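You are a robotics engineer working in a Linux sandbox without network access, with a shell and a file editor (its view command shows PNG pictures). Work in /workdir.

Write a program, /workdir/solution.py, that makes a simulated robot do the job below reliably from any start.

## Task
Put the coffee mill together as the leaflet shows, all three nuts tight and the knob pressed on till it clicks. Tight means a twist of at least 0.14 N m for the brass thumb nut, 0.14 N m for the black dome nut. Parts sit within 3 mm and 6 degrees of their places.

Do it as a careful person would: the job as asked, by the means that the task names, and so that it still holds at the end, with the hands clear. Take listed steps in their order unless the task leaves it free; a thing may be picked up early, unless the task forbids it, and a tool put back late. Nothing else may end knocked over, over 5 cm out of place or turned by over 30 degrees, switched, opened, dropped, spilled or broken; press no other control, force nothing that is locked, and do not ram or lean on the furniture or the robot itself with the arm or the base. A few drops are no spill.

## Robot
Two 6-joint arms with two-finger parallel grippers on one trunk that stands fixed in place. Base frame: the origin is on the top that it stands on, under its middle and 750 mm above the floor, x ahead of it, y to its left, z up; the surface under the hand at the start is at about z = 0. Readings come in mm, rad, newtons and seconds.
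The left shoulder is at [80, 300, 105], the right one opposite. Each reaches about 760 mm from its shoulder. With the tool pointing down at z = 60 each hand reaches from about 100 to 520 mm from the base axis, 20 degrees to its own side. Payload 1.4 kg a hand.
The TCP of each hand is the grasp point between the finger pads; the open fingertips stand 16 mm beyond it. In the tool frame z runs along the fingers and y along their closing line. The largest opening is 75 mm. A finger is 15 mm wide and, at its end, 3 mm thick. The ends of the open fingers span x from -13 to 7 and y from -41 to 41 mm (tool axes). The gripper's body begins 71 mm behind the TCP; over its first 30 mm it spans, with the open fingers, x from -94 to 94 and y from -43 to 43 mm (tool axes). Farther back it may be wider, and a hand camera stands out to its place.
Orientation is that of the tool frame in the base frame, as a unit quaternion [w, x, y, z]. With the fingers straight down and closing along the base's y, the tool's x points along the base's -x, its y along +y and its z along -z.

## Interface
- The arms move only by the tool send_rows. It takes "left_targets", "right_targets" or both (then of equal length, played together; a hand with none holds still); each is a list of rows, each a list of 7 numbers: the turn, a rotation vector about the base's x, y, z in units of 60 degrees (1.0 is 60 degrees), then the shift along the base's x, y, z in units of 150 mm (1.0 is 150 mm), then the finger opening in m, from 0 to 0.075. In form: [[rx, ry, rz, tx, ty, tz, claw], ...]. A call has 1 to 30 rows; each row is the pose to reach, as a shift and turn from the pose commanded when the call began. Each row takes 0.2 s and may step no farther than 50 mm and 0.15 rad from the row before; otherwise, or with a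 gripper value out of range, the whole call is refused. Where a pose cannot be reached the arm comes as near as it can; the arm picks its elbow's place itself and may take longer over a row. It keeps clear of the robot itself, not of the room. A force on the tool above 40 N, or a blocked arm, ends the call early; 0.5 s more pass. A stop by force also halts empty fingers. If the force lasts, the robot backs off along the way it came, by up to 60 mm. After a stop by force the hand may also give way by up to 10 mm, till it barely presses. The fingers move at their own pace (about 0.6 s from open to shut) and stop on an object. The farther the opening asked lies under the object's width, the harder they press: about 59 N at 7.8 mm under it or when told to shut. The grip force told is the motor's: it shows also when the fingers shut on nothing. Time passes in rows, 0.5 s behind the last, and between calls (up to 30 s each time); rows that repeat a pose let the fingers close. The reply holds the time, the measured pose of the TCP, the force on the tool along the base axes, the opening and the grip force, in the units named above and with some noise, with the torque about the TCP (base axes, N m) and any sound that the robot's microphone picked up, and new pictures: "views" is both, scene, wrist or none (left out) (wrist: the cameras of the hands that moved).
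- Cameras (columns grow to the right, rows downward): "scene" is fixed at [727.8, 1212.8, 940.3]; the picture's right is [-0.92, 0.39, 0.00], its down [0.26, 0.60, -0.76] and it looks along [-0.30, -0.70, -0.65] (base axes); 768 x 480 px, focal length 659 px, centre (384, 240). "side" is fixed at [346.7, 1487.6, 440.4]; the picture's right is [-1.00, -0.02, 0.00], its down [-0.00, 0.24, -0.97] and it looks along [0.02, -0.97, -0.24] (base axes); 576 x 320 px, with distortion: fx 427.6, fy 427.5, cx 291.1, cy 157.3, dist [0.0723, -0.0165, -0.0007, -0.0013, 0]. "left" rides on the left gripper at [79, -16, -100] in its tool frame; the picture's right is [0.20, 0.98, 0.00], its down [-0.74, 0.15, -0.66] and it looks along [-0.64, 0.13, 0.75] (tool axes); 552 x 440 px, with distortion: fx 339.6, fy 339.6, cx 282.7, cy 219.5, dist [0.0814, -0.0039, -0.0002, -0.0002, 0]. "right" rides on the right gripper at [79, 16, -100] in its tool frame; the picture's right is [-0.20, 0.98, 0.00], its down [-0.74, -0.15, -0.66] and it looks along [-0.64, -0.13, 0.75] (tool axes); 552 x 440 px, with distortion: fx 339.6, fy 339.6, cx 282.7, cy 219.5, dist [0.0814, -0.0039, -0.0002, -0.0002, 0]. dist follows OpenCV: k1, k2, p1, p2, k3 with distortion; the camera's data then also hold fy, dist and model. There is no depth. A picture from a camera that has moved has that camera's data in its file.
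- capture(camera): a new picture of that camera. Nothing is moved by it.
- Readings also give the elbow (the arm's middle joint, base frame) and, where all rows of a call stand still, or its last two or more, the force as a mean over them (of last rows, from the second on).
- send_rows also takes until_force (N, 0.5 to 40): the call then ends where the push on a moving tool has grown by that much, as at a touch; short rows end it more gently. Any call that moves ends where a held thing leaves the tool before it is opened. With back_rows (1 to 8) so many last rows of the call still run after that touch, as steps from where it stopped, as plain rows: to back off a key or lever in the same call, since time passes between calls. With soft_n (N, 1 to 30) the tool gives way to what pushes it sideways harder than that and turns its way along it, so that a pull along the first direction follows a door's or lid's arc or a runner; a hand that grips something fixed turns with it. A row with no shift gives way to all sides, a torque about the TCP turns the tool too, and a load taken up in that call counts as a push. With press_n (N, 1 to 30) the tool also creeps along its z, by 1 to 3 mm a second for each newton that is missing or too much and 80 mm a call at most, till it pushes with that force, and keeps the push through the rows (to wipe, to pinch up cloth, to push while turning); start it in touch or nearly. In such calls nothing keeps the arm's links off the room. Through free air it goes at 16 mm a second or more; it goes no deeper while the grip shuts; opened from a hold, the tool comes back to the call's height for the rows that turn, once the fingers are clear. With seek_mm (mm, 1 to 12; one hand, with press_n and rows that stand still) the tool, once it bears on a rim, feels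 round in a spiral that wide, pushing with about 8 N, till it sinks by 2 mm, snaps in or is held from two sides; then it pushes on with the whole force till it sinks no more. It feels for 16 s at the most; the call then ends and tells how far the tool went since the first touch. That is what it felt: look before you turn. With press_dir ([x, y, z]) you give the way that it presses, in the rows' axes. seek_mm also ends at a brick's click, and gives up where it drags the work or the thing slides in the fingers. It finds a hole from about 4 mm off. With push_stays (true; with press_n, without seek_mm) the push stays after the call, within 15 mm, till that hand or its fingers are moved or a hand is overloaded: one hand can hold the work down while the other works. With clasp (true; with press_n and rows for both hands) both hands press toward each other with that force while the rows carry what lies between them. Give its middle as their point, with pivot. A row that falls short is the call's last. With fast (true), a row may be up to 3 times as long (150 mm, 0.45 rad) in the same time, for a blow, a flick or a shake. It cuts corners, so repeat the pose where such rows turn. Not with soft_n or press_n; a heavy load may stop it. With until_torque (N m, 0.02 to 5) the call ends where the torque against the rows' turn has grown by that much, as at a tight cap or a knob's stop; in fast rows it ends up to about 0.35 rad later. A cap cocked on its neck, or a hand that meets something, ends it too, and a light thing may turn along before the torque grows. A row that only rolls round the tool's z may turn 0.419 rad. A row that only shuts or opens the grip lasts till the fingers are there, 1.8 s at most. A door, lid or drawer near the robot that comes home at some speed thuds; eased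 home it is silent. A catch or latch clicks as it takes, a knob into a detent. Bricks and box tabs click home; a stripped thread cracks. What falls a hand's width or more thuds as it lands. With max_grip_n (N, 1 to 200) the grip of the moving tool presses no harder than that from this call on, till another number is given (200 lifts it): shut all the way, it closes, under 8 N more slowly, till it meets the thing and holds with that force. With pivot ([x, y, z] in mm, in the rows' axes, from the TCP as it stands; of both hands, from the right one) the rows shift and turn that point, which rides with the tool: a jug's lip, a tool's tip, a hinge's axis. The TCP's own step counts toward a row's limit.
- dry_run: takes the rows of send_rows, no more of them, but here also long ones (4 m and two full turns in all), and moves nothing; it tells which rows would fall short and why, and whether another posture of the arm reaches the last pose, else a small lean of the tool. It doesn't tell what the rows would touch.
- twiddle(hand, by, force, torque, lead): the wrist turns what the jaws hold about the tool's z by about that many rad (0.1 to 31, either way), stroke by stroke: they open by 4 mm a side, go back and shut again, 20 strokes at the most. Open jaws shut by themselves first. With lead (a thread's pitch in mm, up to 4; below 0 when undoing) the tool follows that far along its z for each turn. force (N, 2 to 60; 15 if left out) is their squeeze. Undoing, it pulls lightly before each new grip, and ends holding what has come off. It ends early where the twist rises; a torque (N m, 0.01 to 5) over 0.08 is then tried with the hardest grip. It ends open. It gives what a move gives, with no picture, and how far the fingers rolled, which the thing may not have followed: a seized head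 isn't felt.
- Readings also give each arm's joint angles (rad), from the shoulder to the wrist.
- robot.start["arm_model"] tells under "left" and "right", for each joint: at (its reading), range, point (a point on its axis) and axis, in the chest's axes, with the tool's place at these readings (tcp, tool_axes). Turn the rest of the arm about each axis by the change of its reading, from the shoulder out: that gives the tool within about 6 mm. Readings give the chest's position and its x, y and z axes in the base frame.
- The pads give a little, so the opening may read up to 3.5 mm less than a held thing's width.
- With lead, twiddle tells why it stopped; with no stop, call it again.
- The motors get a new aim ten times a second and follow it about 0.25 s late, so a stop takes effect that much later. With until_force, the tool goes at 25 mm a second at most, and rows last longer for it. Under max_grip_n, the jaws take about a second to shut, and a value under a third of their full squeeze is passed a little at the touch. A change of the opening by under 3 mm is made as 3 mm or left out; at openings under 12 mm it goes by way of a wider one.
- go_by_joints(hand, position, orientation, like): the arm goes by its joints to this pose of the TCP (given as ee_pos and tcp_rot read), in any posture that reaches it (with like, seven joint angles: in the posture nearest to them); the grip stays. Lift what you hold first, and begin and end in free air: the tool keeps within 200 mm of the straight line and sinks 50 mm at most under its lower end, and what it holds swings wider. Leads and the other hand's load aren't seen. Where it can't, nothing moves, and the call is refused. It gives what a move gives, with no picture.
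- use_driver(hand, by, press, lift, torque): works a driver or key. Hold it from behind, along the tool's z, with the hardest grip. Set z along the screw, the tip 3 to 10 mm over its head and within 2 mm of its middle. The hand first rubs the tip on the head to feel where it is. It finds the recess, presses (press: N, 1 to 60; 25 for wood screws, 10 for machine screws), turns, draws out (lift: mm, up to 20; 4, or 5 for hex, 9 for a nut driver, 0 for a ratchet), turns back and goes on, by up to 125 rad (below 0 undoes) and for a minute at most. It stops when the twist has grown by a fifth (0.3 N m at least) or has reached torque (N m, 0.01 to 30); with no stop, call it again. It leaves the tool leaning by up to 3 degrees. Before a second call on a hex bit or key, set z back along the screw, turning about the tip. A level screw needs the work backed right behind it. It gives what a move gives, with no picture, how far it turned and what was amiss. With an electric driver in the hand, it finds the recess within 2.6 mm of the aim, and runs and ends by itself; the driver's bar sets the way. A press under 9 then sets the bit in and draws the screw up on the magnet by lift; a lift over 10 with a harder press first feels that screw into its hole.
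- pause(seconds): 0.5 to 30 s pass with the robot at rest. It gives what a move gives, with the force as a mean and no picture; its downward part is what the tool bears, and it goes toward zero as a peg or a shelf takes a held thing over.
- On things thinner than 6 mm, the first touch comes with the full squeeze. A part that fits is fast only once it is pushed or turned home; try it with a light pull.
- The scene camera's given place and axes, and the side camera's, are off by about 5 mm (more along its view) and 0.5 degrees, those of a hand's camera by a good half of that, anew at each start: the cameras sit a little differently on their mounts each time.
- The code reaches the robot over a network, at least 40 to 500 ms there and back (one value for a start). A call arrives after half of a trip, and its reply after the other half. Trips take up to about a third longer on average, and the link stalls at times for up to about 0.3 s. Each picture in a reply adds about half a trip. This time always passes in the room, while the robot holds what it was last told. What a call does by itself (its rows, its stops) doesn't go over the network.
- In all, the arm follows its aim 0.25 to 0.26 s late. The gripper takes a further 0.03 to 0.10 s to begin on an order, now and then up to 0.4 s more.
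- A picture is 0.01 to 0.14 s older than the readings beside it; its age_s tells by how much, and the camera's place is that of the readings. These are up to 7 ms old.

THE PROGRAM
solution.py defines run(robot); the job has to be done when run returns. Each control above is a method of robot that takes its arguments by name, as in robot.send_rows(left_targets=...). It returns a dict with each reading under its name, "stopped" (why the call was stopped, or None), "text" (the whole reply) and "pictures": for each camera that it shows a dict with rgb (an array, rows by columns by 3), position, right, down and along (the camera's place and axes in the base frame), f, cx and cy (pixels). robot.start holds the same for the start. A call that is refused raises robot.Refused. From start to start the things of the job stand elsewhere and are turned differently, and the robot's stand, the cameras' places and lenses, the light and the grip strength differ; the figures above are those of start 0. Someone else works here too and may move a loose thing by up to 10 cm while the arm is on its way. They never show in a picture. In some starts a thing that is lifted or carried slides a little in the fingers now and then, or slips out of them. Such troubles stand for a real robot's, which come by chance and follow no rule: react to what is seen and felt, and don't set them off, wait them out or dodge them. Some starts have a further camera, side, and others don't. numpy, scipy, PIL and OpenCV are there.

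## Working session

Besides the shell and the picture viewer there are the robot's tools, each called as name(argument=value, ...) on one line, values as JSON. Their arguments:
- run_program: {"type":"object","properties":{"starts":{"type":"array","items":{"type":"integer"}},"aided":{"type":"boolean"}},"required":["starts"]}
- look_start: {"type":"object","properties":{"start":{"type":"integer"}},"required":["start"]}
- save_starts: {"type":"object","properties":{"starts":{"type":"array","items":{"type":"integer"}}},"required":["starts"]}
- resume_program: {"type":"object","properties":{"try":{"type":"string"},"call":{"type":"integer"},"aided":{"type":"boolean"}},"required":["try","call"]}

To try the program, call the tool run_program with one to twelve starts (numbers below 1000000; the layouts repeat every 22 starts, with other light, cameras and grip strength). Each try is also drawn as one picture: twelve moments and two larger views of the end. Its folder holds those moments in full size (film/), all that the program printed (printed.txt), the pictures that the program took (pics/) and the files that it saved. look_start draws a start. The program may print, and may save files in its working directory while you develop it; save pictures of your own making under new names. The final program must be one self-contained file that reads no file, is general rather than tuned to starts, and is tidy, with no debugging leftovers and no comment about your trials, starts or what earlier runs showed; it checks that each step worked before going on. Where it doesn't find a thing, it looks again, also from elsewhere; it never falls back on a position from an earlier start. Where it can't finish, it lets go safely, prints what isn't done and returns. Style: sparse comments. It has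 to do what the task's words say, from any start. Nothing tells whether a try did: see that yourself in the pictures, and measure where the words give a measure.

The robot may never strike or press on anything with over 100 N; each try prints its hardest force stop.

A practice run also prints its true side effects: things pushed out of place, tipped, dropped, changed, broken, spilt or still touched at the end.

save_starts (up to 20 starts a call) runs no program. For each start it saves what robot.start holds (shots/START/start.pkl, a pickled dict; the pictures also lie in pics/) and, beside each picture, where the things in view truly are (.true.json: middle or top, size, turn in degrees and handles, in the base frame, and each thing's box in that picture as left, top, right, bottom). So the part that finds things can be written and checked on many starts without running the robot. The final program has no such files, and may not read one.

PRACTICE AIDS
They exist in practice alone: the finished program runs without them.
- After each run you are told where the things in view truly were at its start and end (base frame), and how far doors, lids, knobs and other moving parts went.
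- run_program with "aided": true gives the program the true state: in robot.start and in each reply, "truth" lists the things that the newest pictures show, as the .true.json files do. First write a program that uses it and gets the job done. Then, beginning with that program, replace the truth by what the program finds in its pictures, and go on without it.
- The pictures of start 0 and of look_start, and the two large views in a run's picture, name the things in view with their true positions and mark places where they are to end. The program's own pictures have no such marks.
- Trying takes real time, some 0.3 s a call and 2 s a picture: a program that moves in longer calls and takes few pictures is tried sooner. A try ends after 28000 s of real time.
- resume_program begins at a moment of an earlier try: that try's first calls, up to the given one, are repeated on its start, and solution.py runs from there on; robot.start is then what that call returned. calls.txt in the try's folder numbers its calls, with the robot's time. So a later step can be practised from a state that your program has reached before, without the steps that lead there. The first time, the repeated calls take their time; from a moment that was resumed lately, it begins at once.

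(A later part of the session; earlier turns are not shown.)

```bash
cd /workdir; ls runs | tail -3; grep CK runs/0{18,19,20}*/log.txt; cut -c1-170 runs/018*/log.txt
```

```text
018_start11
018_start14
018_start7
runs/018_start11/log.txt:== CK sag call 22 real 39
runs/018_start11/log.txt:== CK in call 33 real 53
runs/018_start11/log.txt:== CK carried call 42 real 78
runs/018_start11/log.txt:== CK end call 48 real 88
runs/018_start14/log.txt:== CK sag call 22 real 38
runs/018_start14/log.txt:== CK in call 30 real 48
runs/018_start14/log.txt:== CK carried call 39 real 70
runs/018_start14/log.txt:== CK end call 45 real 82
runs/018_start7/log.txt:== CK sag call 22 real 37
runs/018_start7/log.txt:== CK in call 30 real 48
runs/018_start7/log.txt:== CK carried call 39 real 72
runs/018_start7/log.txt:== CK end call 45 real 83
gauge True
gauge True
  #1 go_b t3 n0 l [365.4, 297.0, 150.6] F [3.8, 0.1, 3.1] T [0.0, 0.02, 0.02] w 74.9 0.1 
lag [-2.29 -0.59  2.39  3.07  4.45  3.13]
  #2 send t8 n23 l [208.2, 782.8, 175.6] F [0.1, -2.0, -1.5] T [-0.04, -0.02, 0.0] w 74.9 0.1 
lag [ 2.16  3.76  1.46 -2.43  6.54  4.37]
  #3 send t16 n22 l [76.8, 664.1, 286.0] F [1.1, 0.2, 1.7] T [0.01, -0.04, 0.05] w 74.9 0.1 
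lag [ 0.49 -6.56  4.69 -1.38 -4.62 -5.2 ]
  #4 send t18 n7 l [205.1, 585.0, 242.7] F [-1.5, -4.4, -5.5] T [0.1, 0.03, -0.01] w 74.9 0.1 
lag [-1.23  6.86 -9.13  7.05 -1.4   0.36]
  #5 send t21 n14 l [305.9, 279.3, 189.2] F [-1.1, -2.5, -3.7] T [0.16, -0.03, 0.04] w 74.9 0.1 
lag [ 1.02 -0.21  5.13 -4.05 -5.36 -2.02]
  #6 send t27 n23 l [310.0, 249.4, 199.7] F [0.9, -1.2, 0.2] T [-0.05, -0.09, 0.03] w 74.9 0.0 
lag [-6.5  -0.82 -6.57  3.13  2.75 -0.5 ]
  #7 send t32 n25 l [350.1, 501.3, 214.4] F [0.6, 0.0, -0.2] T [0.0, 0.01, -0.05] w 74.9 0.2 
lag [-1.48  7.19 -7.64 -4.31  1.65  4.7 ]
  #8 send t36 n15 l [411.5, 590.8, 169.0] F [4.8, 5.5, 4.0] T [-0.11, 0.02, 0.07] w 74.9 0.2 
lag [ -4.91  10.67 -12.66   4.33  -0.08  -2.99]
  #9 send t39 n10 l [387.7, 698.0, 202.0] F [6.7, 7.4, 4.4] T [-0.14, 0.09, -0.1] w 74.9 0.0 
lag [  2.25 -10.69  15.88 -11.95   1.24   3.87]
  #10 send t40 n1 l [387.7, 698.2, 201.7] F [0.42, 0.63, 0.2] T [-0.04, 0.01, 0.0] w 74.9 0.1 
lag [  1.43 -10.94  15.1  -10.7    2.99   3.98]
  #11 send t42 n7 l [440.8, 597.9, 157.5] F [-3.2, -3.7, -2.2] T [0.01, -0.09, 0.06] w 74.9 0.0 
lag [-0.66 -3.43  4.21 -5.96 -2.44 -1.36]
  #12 send t43 n1 l [441.0, 597.5, 157.7] F [0.52, 0.33, -0.01] T [-0.02, 0.0, 0.03] w 74.9 0.0 
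lag [-0.06 -2.59  3.36 -5.36 -2.21 -3.45]
  #13 send t45 n6 l [283.4, 248.9, 172.2] F [1.8, 0.1, 2.4] T [-0.08, -0.02, 0.04] w 74.9 0.1 
lag [-11.46  -0.12  10.34 -11.1    5.71  12.1 ]
  #14 send t46 n1 l [282.9, 248.8, 172.0] F [1.04, 0.22, 0.93] T [-0.04, 0.0, -0.01] w 74.9 0.1 
lag [-11.03   1.04   8.61 -11.02   6.03  10.07]
  #15 send t48 n6 l [380.9, 694.3, 273.9] F [-1.0, -2.8, -0.1] T [0.0, 0.1, 0.05] w 74.9 0.2 
lag [  8.65  -5.65  17.16 -15.63 -14.21  -8.03]
  #16 send t49 n1 l [380.9, 694.6, 274.6] F [-0.64, -1.15, -0.65] T [0.0, -0.01, 0.0] w 74.9 0.0 
lag [  8.35  -5.24  17.39 -13.58 -14.28  -8.02]
  #17 send t51 n6 l [353.4, 482.6, 169.9] F [3.8, 3.3, 2.4] T [-0.03, 0.1, -0.12] w 74.9 0.2 
lag [ 13.58  -6.21   4.65  -1.76 -10.37  -4.35]
  #18 send t52 n1 l [353.3, 482.5, 169.8] F [1.05, 0.99, 1.05] T [-0.02, 0.01, -0.01] w 74.9 0.0 
lag [ 13.66  -6.02   4.38  -2.08 -10.34  -4.38]
  #19 send t54 n6 l [445.4, 582.1, 262.6] F [-5.1, -5.0, -6.8] T [0.12, -0.03, -0.04] w 74.9 0.2 
lag [  4.35  10.41 -14.83   7.93  -3.44   0.96]
  #20 send t55 n1 l [445.4, 582.2, 262.7] F [-1.9, -2.45, -2.66] T [0.04, 0.0, 0.0] w 74.9 0.1 
lag [  4.21  10.43 -14.65   8.12  -3.49   0.96]
  #21 send t57 n5 l [359.5, 464.4, 202.3] F [3.9, 3.6, 4.4] T [-0.1, 0.03, 0.04] w 74.9 0.1 
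lag [-4.49 -3.41  0.64  4.44  0.48 -4.  ]
  #22 send t58 n1 l [359.3, 464.5, 202.0] F [1.02, 1.68, 1.35] T [0.03, -0.01, 0.01] w 74.9 0.2 
lag [-4.81 -3.57  0.03  3.85  0.33 -2.79]
== CK sag call 22 real 39
  #23 send t60 n4 l [359.0, 464.4, 201.2] F [1.37, 0.74, 1.55] T [0.01, 0.01, 0.04] w 20.9 0.0 
  #24 send t64 n14 l [223.6, 402.6, 119.9] F [0.3, 0.9, 0.9] T [0.0, -0.02, -0.01] w 20.9 0.1 
   see#25 body s0.77 p0.34 inn [-7.1 11.1 -4.6  3.3 -0.1 -0.6] 
  #26 send t67 n6 l [228.3, 394.6, 79.2] F [1.2, 1.5, 0.7] T [-0.03, 0.03, 0.03] w 20.9 0.1 
   see#27 body s0.74 p0.48 inn [-0.2 -0.8  0.3  0.2  0.1 -0.1] 
  #28 send t69 n2 l [226.7, 394.9, 77.4] F [0.6, 0.5, 1.6] T [-0.02, 0.02, 0.02] w 20.9 0.0 
  #29 send t70 n2 l [228.0, 394.7, 76.7] F [0.8, 1.6, 0.6] T [0.0, 0.03, -0.05] w 20.9 0.0 
  #30 send t72 n2 l [228.9, 395.9, 78.0] F [2.5, -1.1, 0.7] T [-0.04, 0.07, 0.07] w 20.9 0.0 
  #31 send t73 n2 l [228.8, 395.6, 77.5] F [1.6, 0.6, 0.9] T [0.05, 0.01, 0.02] w 20.9 0.2 
  #32 send t74 n5 l [228.0, 396.1, 66.7] F [-0.2, 1.0, 2.2] T [-0.16, 0.07, -0.06] w 20.9 0.0 
   see#33 body s0.74 p0.48 inn [ 0.2 -0.3 -0.3 -0.1 -0.1  0.1] 
off [-0.88  0.02 -0.6  -0.02 -0.39 -0.  ]
== CK in call 33 real 53
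  #34 send t77 n4 l [227.8, 396.1, 66.8] F [-2.19, -1.35, 2.23] T [0.21, -0.23, 0.0] w 14.8 53.5 
width 14.8
  #35 send t79 n4 l [226.5, 394.8, 67.5] F [-2.3, -0.4, -11.5] T [0.1, -0.23, -0.06] w 14.8 54.1 
lift 10 [ 1.33  0.78 -1.23 -0.35  0.52 -0.21]
  #36 send t80 n4 l [216.1, 388.5, 70.7] F [-2.3, -1.0, -15.0] T [0.08, -0.05, 0.05] w 14.8 54.1 
lift 20 [ 9.35  8.05 -7.29 -2.05  3.36  0.59]
  #37 send t82 n6 l [213.7, 386.3, 78.8] F [-1.2, 0.2, -14.5] T [-0.03, -0.01, 0.06] w 14.8 54.0 
lift 30 [  9.07   9.51 -15.73  -2.73   4.48   1.2 ]
  #38 send t85 n8 l [215.2, 386.5, 93.7] F [0.8, -0.4, -14.1] T [-0.04, -0.04, 0.02] w 14.8 54.0 
lift 45 [  2.8    8.41 -29.16  -2.38   4.64   0.96]
  #39 send t87 n8 l [215.8, 387.7, 109.7] F [-1.0, -1.7, -15.5] T [-0.07, 0.01, 0.01] w 14.8 53.9 
lift 60 [ -4.43   8.47 -43.6   -2.65   4.42   1.01]
   see#40 body s0.70 p0.49 inn [-0.9 -4.5 -0.4 -4.4  1.2 -0. ] MOVED
   truth body [212.0, 396.0, 87.0] 158.0 2 [38.0, 136.0] est-true [-1.   0.8  0.9] yaw 158.0 tilt 1.7
  #41 send t92 n17 l [191.6, 346.6, 118.4] F [6.9, -2.3, -12.1] T [-0.24, 0.04, 0.45] w 14.8 54.5  the left upper arm leant on something, up to 7 N
   see#42 body s0.67 p0.48 inn [ 0.7 -0.4 -0.2  0.1 -0.7  0.4] 
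   truth body [191.0, 353.0, 96.0] 90.0 7 [38.0, 155.0] est-true [ 1.2 -1.6 -0.1] yaw 89.7 tilt 7.5
== CK carried call 42 real 78
  #43 send t95 n7 l [192.2, 348.8, 100.1] F [6.2, 1.6, -8.3] T [-0.3, 0.33, 0.27] w 14.8 53.4  left hand out of reach, approached as far as the arm can: row 5 (row 5: the
down -30 31.571770937166235 6.870547959075068
  #44 send t96 n5 l [192.2, 348.7, 100.0] F [6.5, 2.5, -8.2] T [-0.37, 0.53, 0.17] w 14.8 53.3  left hand out of reach, approached as far as the arm can: row 1 (row 1: th
down -45 31.479253532150295 6.874618834071259
  #45 send t97 n7 l [192.2, 348.7, 100.0] F [5.8, 2.2, -8.2] T [-0.39, 0.59, 0.14] w 14.8 54.2  left hand out of reach, approached as far as the arm can: row 1 (row 1: th
down -60 31.479253532150295 6.874618834071259
  #46 send t99 n4 l [195.1, 349.6, 100.8] F [1.3, 1.25, -0.06] T [0.03, -0.08, -0.03] w 20.9 0.1  the left upper arm leant on something, up to 7 N
  #47 send t103 n15 l [190.7, 351.5, 157.5] F [-0.9, 0.6, -1.8] T [0.02, 0.0, 0.0] w 20.9 0.2 
   see#48 body FAILED p0.39
   truth body [189.0, 352.0, 47.0] 94.0 0 [0.0, 93.0] est-true [ 7.   2.6 31.5] yaw 89.7 tilt 7.5
== CK end call 48 real 88
gauge True
gauge True
  #1 go_b t3 n0 l [367.5, 297.6, 151.5] F [2.1, -1.2, 3.4] T [-0.03, 0.0, 0.02] w 75.0 0.1 
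lag [-2.58  1.74  3.39  1.46  1.21  2.73]
  #2 send t10 n23 l [206.0, 784.1, 175.3] F [-1.0, -3.8, -2.3] T [0.03, -0.04, -0.01] w 75.0 0.1 
lag [-2.37  1.73  3.07 -0.9   5.06  6.44]
  #3 send t16 n22 l [76.9, 662.6, 286.1] F [1.6, 1.0, 0.7] T [0.0, 0.03, 0.05] w 75.0 0.0 
lag [ 2.28 -3.12  3.53 -7.06 -4.52 -1.34]
  #4 send t18 n7 l [205.1, 588.3, 241.9] F [-1.0, -2.0, -2.6] T [0.03, -0.01, -0.04] w 75.0 0.0 
lag [-2.47 -3.82 -1.03  8.65 -7.98  2.26]
  #5 send t21 n14 l [306.7, 280.5, 188.6] F [0.6, 0.9, 0.8] T [0.02, 0.0, 0.01] w 75.0 0.0 
lag [-2.23 -8.45  8.59 -4.37 -4.23  6.03]
  #6 send t26 n23 l [308.3, 249.0, 199.8] F [0.4, 0.8, -1.5] T [-0.07, -0.01, 0.01] w 75.0 0.0 
lag [-1.09  5.07 -9.35  0.62  0.37 -2.74]
  #7 send t32 n25 l [353.6, 501.3, 213.8] F [-2.5, -1.3, -2.3] T [0.03, -0.01, -0.02] w 75.0 0.2 
lag [ 6.85 -2.12 -2.7   0.83 -2.75  2.6 ]
  #8 send t36 n15 l [412.4, 590.4, 168.2] F [-2.3, -1.6, -1.6] T [0.03, 0.01, 0.02] w 75.0 0.0 
lag [ -3.09  11.77 -17.98   9.56   0.86   0.05]
  #9 send t38 n10 l [387.4, 697.3, 199.8] F [6.2, 5.1, 3.7] T [-0.07, 0.06, -0.08] w 75.0 0.1 
lag [ 2.73 -5.52 -0.36 -3.33  1.4  -0.06]
  #10 send t39 n1 l [387.5, 697.2, 199.4] F [1.96, 1.61, 1.09] T [-0.05, -0.01, -0.02] w 75.0 0.0 
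lag [ 2.96 -6.03 -0.7  -3.41  1.5  -0.04]
  #11 send t41 n7 l [442.8, 599.8, 156.7] F [3.4, 4.9, 1.8] T [-0.08, 0.09, 0.03] w 75.0 0.1 
lag [  2.39 -13.31  14.99  -7.39 -12.8   -7.3 ]
  #12 send t42 n1 l [442.7, 600.0, 156.3] F [1.54, 2.02, 0.83] T [0.0, 0.06, 0.04] w 75.0 0.1 
lag [  1.77 -14.08  14.81  -7.24 -12.46  -7.4 ]
  #13 send t44 n6 l [283.4, 245.3, 171.1] F [2.0, 0.7, 0.8] T [-0.13, -0.07, 0.03] w 75.0 0.1 
lag [ 1.98 -5.27  9.94 -5.36  5.3  -9.04]
  #14 send t45 n1 l [283.0, 245.0, 171.3] F [1.55, 0.24, 1.12] T [-0.05, -0.03, -0.01] w 75.0 0.2 
lag [ 2.96 -2.9   8.71 -5.06  6.02 -9.1 ]
  #15 send t47 n6 l [379.1, 696.2, 268.2] F [-3.1, -5.8, -3.6] T [-0.03, 0.0, 0.08] w 75.0 0.1 
lag [  2.19  -2.49 -10.43   9.02 -10.13  -5.91]
  #16 send t48 n1 l [379.0, 696.7, 269.0] F [-1.4, -1.83, -0.97] T [-0.05, 0.01, 0.05] w 75.0 0.2 
lag [  1.55  -3.38  -7.47   8.58 -10.24  -5.99]
  #17 send t50 n6 l [351.1, 488.8, 168.2] F [0.3, 2.7, 2.3] T [-0.06, 0.09, -0.1] w 75.0 0.0 
lag [-14.23  -9.27  -1.99  10.03  12.7   13.62]
  #18 send t50 n1 l [351.1, 488.7, 168.2] F [0.76, 1.19, 0.81] T [0.0, -0.03, -0.02] w 75.0 0.1 
lag [-14.68  -9.09  -2.09   9.86  14.47  14.66]
  #19 send t52 n6 l [444.9, 582.9, 261.9] F [-4.1, -5.2, -6.6] T [0.1, -0.03, -0.02] w 75.0 0.1 
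lag [ 3.26  5.4  -7.7   1.09 -5.81  1.04]
  #20 send t53 n1 l [444.9, 582.9, 262.1] F [-2.06, -2.05, -2.46] T [0.05, 0.02, 0.03] w 75.0 0.0 
lag [ 4.01  6.46 -8.73  2.47 -7.6   3.04]
  #21 send t55 n5 l [361.0, 465.6, 203.3] F [3.3, 4.0, 5.2] T [-0.09, 0.06, 0.0] w 75.0 0.1 
lag [ -4.96 -10.24  10.56   1.88   0.25  -0.77]
  #22 send t56 n1 l [360.4, 465.1, 202.3] F [0.68, 0.36, -0.02] T [-0.03, -0.01, 0.02] w 75.0 0.0 
lag [-4.65 -9.4   6.91  1.62  0.41 -0.84]
== CK sag call 22 real 38
  #23 send t58 n4 l [360.3, 464.8, 202.3] F [0.17, 0.81, 0.15] T [0.02, 0.01, -0.03] w 21.3 0.0 
  #24 send t59 n4 l [288.1, 462.9, 122.3] F [2.3, 0.4, 0.8] T [0.03, 0.01, 0.0] w 21.3 0.1 
   see#25 body s0.68 p0.36 inn [-4.2 -2.1 -2.   0.5  1.   0.3] 
  #26 send t62 n6 l [291.7, 459.8, 81.5] F [-1.3, 0.3, 0.5] T [-0.02, 0.02, 0.0] w 21.3 0.1 
   see#27 body s0.65 p0.38 inn [-0.8 -0.7 -0.1  0.1  0.1 -0.4] 
  #28 send t64 n2 l [292.5, 459.1, 78.3] F [0.1, 0.9, 0.6] T [0.03, 0.01, -0.02] w 21.3 0.0 
  #29 send t66 n5 l [293.0, 458.9, 69.5] F [0.2, 1.3, 1.4] T [0.04, 0.05, -0.03] w 21.3 0.1 
   see#30 body s0.63 p0.38 inn [-0.1  0.2 -0.2  0.2 -0.  -0.1] 
off [-1.29  0.03 -1.47 -0.11 -0.17 -0.05]
== CK in call 30 real 48
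  #31 send t68 n4 l [292.6, 459.3, 69.3] F [0.71, 0.86, 2.43] T [-0.03, 0.14, -0.03] w 14.7 56.1 
width 14.7
  #32 send t70 n4 l [291.3, 458.9, 70.2] F [3.2, 0.0, -8.6] T [-0.06, 0.16, 0.11] w 14.7 56.2 
lift 10 [ 0.82 -0.56 -1.25  0.18  0.39 -0.13]
  #33 send t71 n4 l [285.1, 455.3, 71.6] F [-0.1, -0.7, -13.5] T [0.15, -0.18, -0.07] w 14.7 55.7 
lift 20 [ 5.65 -4.85 -4.58  1.74  2.31 -0.04]
  #34 send t73 n6 l [277.0, 450.1, 75.5] F [-1.1, -2.6, -14.4] T [0.01, -0.07, -0.01] w 14.7 56.5 
lift 30 [ 11.2  -10.98 -10.86   3.32   4.52  -1.38]
  #35 send t76 n9 l [279.5, 452.8, 90.7] F [2.8, 0.7, -14.0] T [0.01, -0.01, -0.03] w 14.7 55.9 
lift 45 [  3.43  -8.26 -24.14   3.17   4.61  -1.36]
  #36 send t78 n9 l [280.3, 454.0, 105.0] F [2.3, 2.0, -13.5] T [-0.03, -0.02, 0.03] w 14.7 55.8 
lift 60 [ -2.57  -7.18 -37.16   2.99   4.94  -1.23]
   see#37 body FAILED p0.39
   truth body [279.0, 455.0, 80.0] 84.0 3 [30.0, 129.0] est-true [ 0.4 -0.2  1.6] yaw 84.0 tilt 5.9
  #38 send t83 n17 l [249.5, 415.5, 112.3] F [2.0, 2.3, -10.4] T [-0.13, 0.08, 0.03] w 14.7 56.5 
   see#39 body FAILED p0.39
   truth body [249.0, 415.0, 87.0] 13.0 5 [32.0, 141.0] est-true [-2.2 -2.   1.4] yaw 13.7 tilt 2.7
== CK carried call 39 real 70
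  #40 send t86 n7 l [248.8, 413.6, 82.3] F [1.9, 2.3, -13.3] T [-0.02, 0.01, 0.01] w 14.7 55.9 
down -30 12.031390978036768 2.445444513546496
  #41 send t88 n4 l [248.5, 413.7, 78.5] F [0.9, 2.5, -2.9] T [0.13, -0.22, 0.03] w 14.7 56.3 
down -45 8.166486117451015 1.7618263716515357
  #42 send t89 n4 l [248.7, 414.4, 77.2] F [0.2, 2.4, 6.7] T [0.22, 0.21, 0.0] w 14.7 56.0 
down -60 6.900739286903658 1.0970615512082864
  #43 send t92 n4 l [247.3, 414.7, 78.0] F [0.3, 0.19, 0.12] T [0.01, 0.02, -0.01] w 20.6 0.0 
  #44 send t95 n11 l [247.9, 415.3, 126.7] F [-1.0, -0.3, -0.8] T [0.04, -0.02, -0.04] w 20.6 0.2 
   see#45 body FAILED p0.35
   truth body [248.0, 414.0, 53.0] 14.0 6 [-1.0, 106.0] est-true [-2.4 -0.6  1.1] yaw 14.1 tilt 1.3
== CK end call 45 real 82
gauge True
gauge True
  #1 go_b t3 n0 l [366.5, 297.3, 154.1] F [1.4, 1.1, 1.2] T [-0.02, -0.02, 0.0] w 75.1 0.0 
lag [-2.28 -1.39 16.32 -2.71  2.91  0.22]
  #2 send t10 n23 l [207.0, 782.1, 175.1] F [-1.8, -2.8, -1.4] T [0.03, -0.01, 0.0] w 75.1 0.1 
lag [  1.03  16.04 -22.42  11.53   5.14   2.37]
  #3 send t15 n22 l [77.6, 662.6, 285.7] F [1.5, 1.3, 1.5] T [-0.03, 0.01, 0.04] w 75.1 0.1 
lag [ 4.07 -2.53  1.21 -4.96 -4.44 -3.12]
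  #4 send t17 n7 l [205.2, 585.4, 243.2] F [-1.8, -1.0, -2.3] T [0.05, -0.01, -0.03] w 75.1 0.1 
lag [-1.95  4.63 -4.42  4.68 -0.69  2.24]
  #5 send t21 n14 l [305.3, 281.0, 188.8] F [-0.1, 3.7, 3.6] T [-0.01, 0.08, -0.03] w 75.1 0.1 
lag [-7.23 -2.5   6.23 -7.58 -2.87 11.17]
  #6 send t26 n23 l [310.5, 247.7, 200.6] F [-0.1, 0.9, -0.4] T [-0.02, -0.02, 0.01] w 75.1 0.0 
lag [-0.77 -2.38 -3.23  3.94  2.68 -0.34]
  #7 send t32 n25 l [353.1, 500.8, 213.3] F [-0.7, -0.9, -1.5] T [-0.04, 0.01, 0.01] w 75.1 0.0 
lag [ 8.16 -1.94 -2.85 -2.42 -5.06  2.68]
  #8 send t35 n15 l [413.2, 590.3, 170.0] F [0.4, 1.4, 1.0] T [-0.03, 0.01, 0.03] w 75.1 0.2 
lag [-1.12 10.63 -9.59  6.44 -1.79 -3.04]
  #9 send t38 n10 l [388.3, 697.0, 198.8] F [-5.5, -4.8, -4.9] T [0.0, -0.05, -0.13] w 75.1 0.0 
lag [ 4.42 -5.79 -4.06  1.03  1.31  2.05]
  #10 send t39 n1 l [387.3, 697.7, 199.3] F [1.65, 1.28, 0.93] T [-0.03, 0.01, 0.01] w 75.1 0.1 
lag [ 1.5  -4.05 -5.22  2.14  3.01  3.84]
  #11 send t41 n7 l [438.9, 600.7, 155.5] F [-1.4, -2.0, -0.4] T [-0.06, 0.05, 0.11] w 75.1 0.1 
lag [-8.7  -6.01 -0.65  0.99  2.6   4.63]
  #12 send t42 n1 l [439.5, 599.6, 155.7] F [1.26, 1.26, 0.64] T [0.01, 0.07, 0.04] w 75.1 0.0 
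lag [-6.18 -4.91 -1.32  0.8   2.36  3.71]
  #13 send t43 n6 l [285.9, 245.2, 167.2] F [2.0, 0.8, 1.2] T [-0.06, -0.08, -0.04] w 75.1 0.0 
lag [ 1.81 -4.12 -7.11 17.41  3.17 -3.75]
  #14 send t44 n1 l [285.8, 244.8, 167.1] F [0.79, 0.18, 0.62] T [-0.05, 0.0, -0.03] w 75.1 0.1 
lag [ 2.83 -5.25 -6.66 16.89  3.91 -3.94]
  #15 send t46 n6 l [377.4, 696.2, 270.3] F [-3.9, -5.9, -5.3] T [0.01, 0.02, 0.14] w 75.1 0.0 
lag [-1.46  1.42 -8.72  4.61 -7.88  0.86]
  #16 send t47 n1 l [377.8, 697.0, 272.3] F [-1.15, -1.52, -1.21] T [-0.01, -0.02, 0.02] w 75.1 0.1 
lag [-1.94 -0.37 -2.07  3.92 -7.09  1.08]
  #17 send t49 n6 l [352.5, 489.4, 172.2] F [0.5, 1.9, 0.2] T [0.02, 0.04, -0.06] w 75.1 0.0 
lag [-10.94 -16.94  20.41  -7.09   7.36  13.69]
  #18 send t49 n1 l [352.5, 489.2, 172.0] F [0.19, 1.21, 0.26] T [0.0, -0.01, -0.01] w 75.1 0.0 
lag [-10.92 -17.59  20.68  -7.59   7.35   9.65]
  #19 send t51 n6 l [445.9, 582.1, 263.9] F [-5.0, -4.2, -4.6] T [0.0, -0.01, -0.11] w 75.1 0.1 
lag [ 5.22  2.76  3.   -3.87 -3.86  1.05]
  #20 send t52 n1 l [445.4, 583.1, 264.2] F [-2.81, -2.98, -3.32] T [-0.01, 0.0, -0.04] w 75.1 0.1 
lag [ 2.56  2.16  4.63 -3.92 -2.44  2.95]
  #21 send t54 n5 l [358.9, 462.4, 206.6] F [3.6, 2.2, 3.9] T [0.03, 0.05, 0.11] w 75.1 0.0 
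lag [  1.42   0.76  13.48 -10.19  -2.56  -2.81]
  #22 send t54 n1 l [358.6, 462.1, 205.7] F [1.2, 1.69, 1.63] T [0.04, -0.02, 0.02] w 75.1 0.1 
lag [  2.66   0.01  11.7  -10.86  -4.44  -2.93]
== CK sag call 22 real 37
  #23 send t56 n4 l [358.8, 461.6, 205.7] F [0.34, 0.68, 0.66] T [0.02, 0.0, 0.0] w 21.3 0.0 
  #24 send t58 n7 l [290.7, 347.2, 118.7] F [1.4, 1.1, 1.7] T [0.02, 0.07, 0.02] w 21.3 0.1 
   see#25 body s0.69 p0.34 inn [-1.1  8.5 -7.4  4.4  0.1  0.8] 
  #26 send t61 n7 l [288.5, 344.3, 77.4] F [-0.8, 0.5, 1.0] T [0.01, 0.01, 0.0] w 21.3 0.0 
   see#27 body s0.71 p0.50 inn [ 0.4 -1.6  0.6  0.2 -0.1 -0.1] 
  #28 send t63 n2 l [291.4, 343.3, 75.1] F [-0.3, 1.5, 0.9] T [-0.01, 0.0, -0.04] w 21.3 0.0 
  #29 send t65 n5 l [292.0, 342.7, 65.8] F [1.4, 1.0, 1.5] T [-0.04, 0.1, -0.05] w 21.1 0.0 
   see#30 body s0.69 p0.45 inn [ 0.  -0.2  0.   0.1 -0.  -0.2] 
off [-1.31 -0.07 -1.39  0.02 -0.13 -0.13]
== CK in call 30 real 48
  #31 send t67 n4 l [291.9, 343.1, 65.6] F [1.56, 0.69, 3.31] T [-0.11, 0.12, -0.02] w 14.6 59.4 
width 14.6
  #32 send t68 n4 l [290.0, 342.7, 66.3] F [-1.9, -0.2, -9.2] T [0.0, -0.23, -0.03] w 14.6 58.6 
lift 10 [ 1.37 -0.87 -1.11  0.38  0.98  0.01]
  #33 send t70 n4 l [279.2, 342.4, 68.7] F [-1.7, 0.3, -14.3] T [0.07, -0.1, -0.03] w 14.6 59.0 
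lift 20 [10.16 -3.89 -6.47  1.2   3.68 -0.18]
  #34 send t72 n7 l [271.5, 340.8, 74.6] F [-1.8, -0.6, -15.9] T [0.07, 0.09, 0.01] w 14.6 59.2 
lift 30 [ 14.53  -7.5  -14.06   2.1    5.91  -0.78]
  #35 send t74 n9 l [274.7, 341.6, 89.2] F [-1.8, 0.4, -15.8] T [0.04, 0.05, -0.01] w 14.6 58.6 
lift 45 [  6.28  -5.9  -26.63   1.97   5.45  -0.82]
  #36 send t76 n9 l [275.5, 341.1, 105.4] F [3.6, 1.4, -13.4] T [0.06, -0.01, -0.02] w 14.6 58.8 
lift 60 [ -0.65  -6.25 -41.33   2.07   5.73  -0.78]
   see#37 body FAILED p0.46
   truth body [278.0, 341.0, 83.0] 75.0 2 [34.0, 132.0] est-true [-1.7 -0.6  1.7] yaw 75.0 tilt 6.1
  #38 send t81 n17 l [229.0, 317.8, 112.9] F [0.9, 0.1, -13.2] T [0.02, 0.13, 0.01] w 14.6 59.2 
   see#39 body FAILED p0.46
   truth body [232.0, 314.0, 89.0] 5.0 5 [35.0, 143.0] est-true [-3.5  0.3  1.8] yaw 4.9 tilt 2.9
== CK carried call 39 real 72
  #40 send t84 n8 l [226.3, 317.0, 84.3] F [0.5, 1.0, -12.9] T [0.04, 0.16, 0.0] w 14.6 59.4 
down -30 15.58035027500911 3.008501923861316
  #41 send t86 n4 l [223.9, 316.5, 75.1] F [0.0, -1.5, -6.1] T [0.35, -0.06, -0.06] w 14.6 59.4 
down -45 6.4243944531532975 2.490019119280466
  #42 send t87 n4 l [223.7, 313.1, 69.8] F [-0.5, 0.2, 3.4] T [-0.18, -0.18, -0.16] w 14.9 59.3 
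down -60 1.2620415650880972 1.9789944164707236
  #43 send t89 n4 l [224.5, 312.6, 71.0] F [-1.04, 0.06, 5.01] T [0.1, -0.12, -0.1] w 20.5 0.1 
  #44 send t91 n10 l [224.5, 312.7, 120.1] F [-1.3, -0.2, -1.8] T [0.0, -0.02, -0.01] w 20.8 0.0 
   see#45 body s0.68 p0.37 inn [-1.5 -1.1 -2.5 -0.4 -0.8 -0.2] MOVED
   truth body [225.0, 309.0, 47.0] 4.0 0 [0.0, 93.0] est-true [-2.7  0.1  2.1] yaw 4.3 tilt 1.2
== CK end call 45 real 83grep: runs/019*/log.txt: No such file or directory
grep: runs/020*/log.txt: No such file or directory
```

```bash
cd /workdir && wc -l src/*.py dev/*.py
```

```text
   127 src/10_geom.py
   158 src/20_solids.py
    75 src/25_parts.py
   206 src/30_vision.py
    81 src/40_belief.py
   232 src/50_arm.py
   242 src/60_world.py
   239 src/80_handling.py
    88 dev/H.py
    10 dev/O.py
    67 dev/S.py
    19 dev/X.py
     5 dev/build.py
    13 dev/f1.py
    27 dev/f2.py
    50 dev/f3.py
    28 dev/k1.py
    15 dev/k2.py
    54 dev/k3.py
     9 dev/k4.py
    22 dev/kin0.py
    26 dev/layouts.py
   129 dev/lib0.py
    10 dev/lst.py
     9 dev/m1.py
    16 dev/m10.py
    23 dev/m2.py
    20 dev/m3.py
    35 dev/m4.py
    12 dev/m5.py
    10 dev/m6.py
    27 dev/m7.py
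    12 dev/m8.py
    11 dev/m9.py
    14 dev/mont.py
    11 dev/t1.py
     8 dev/t2.py
    15 dev/t_ik.py
    12 dev/v1.py
    10 dev/v2.py
     7 dev/v3.py
    33 dev/x1.py
    26 dev/x2.py
    17 dev/x3.py
    16 dev/x4.py
    33 dev/x5.py
    12 dev/y1.py
     7 dev/y2.py
    12 dev/y3.py
    45 dev/y4.py
  2385 total
```

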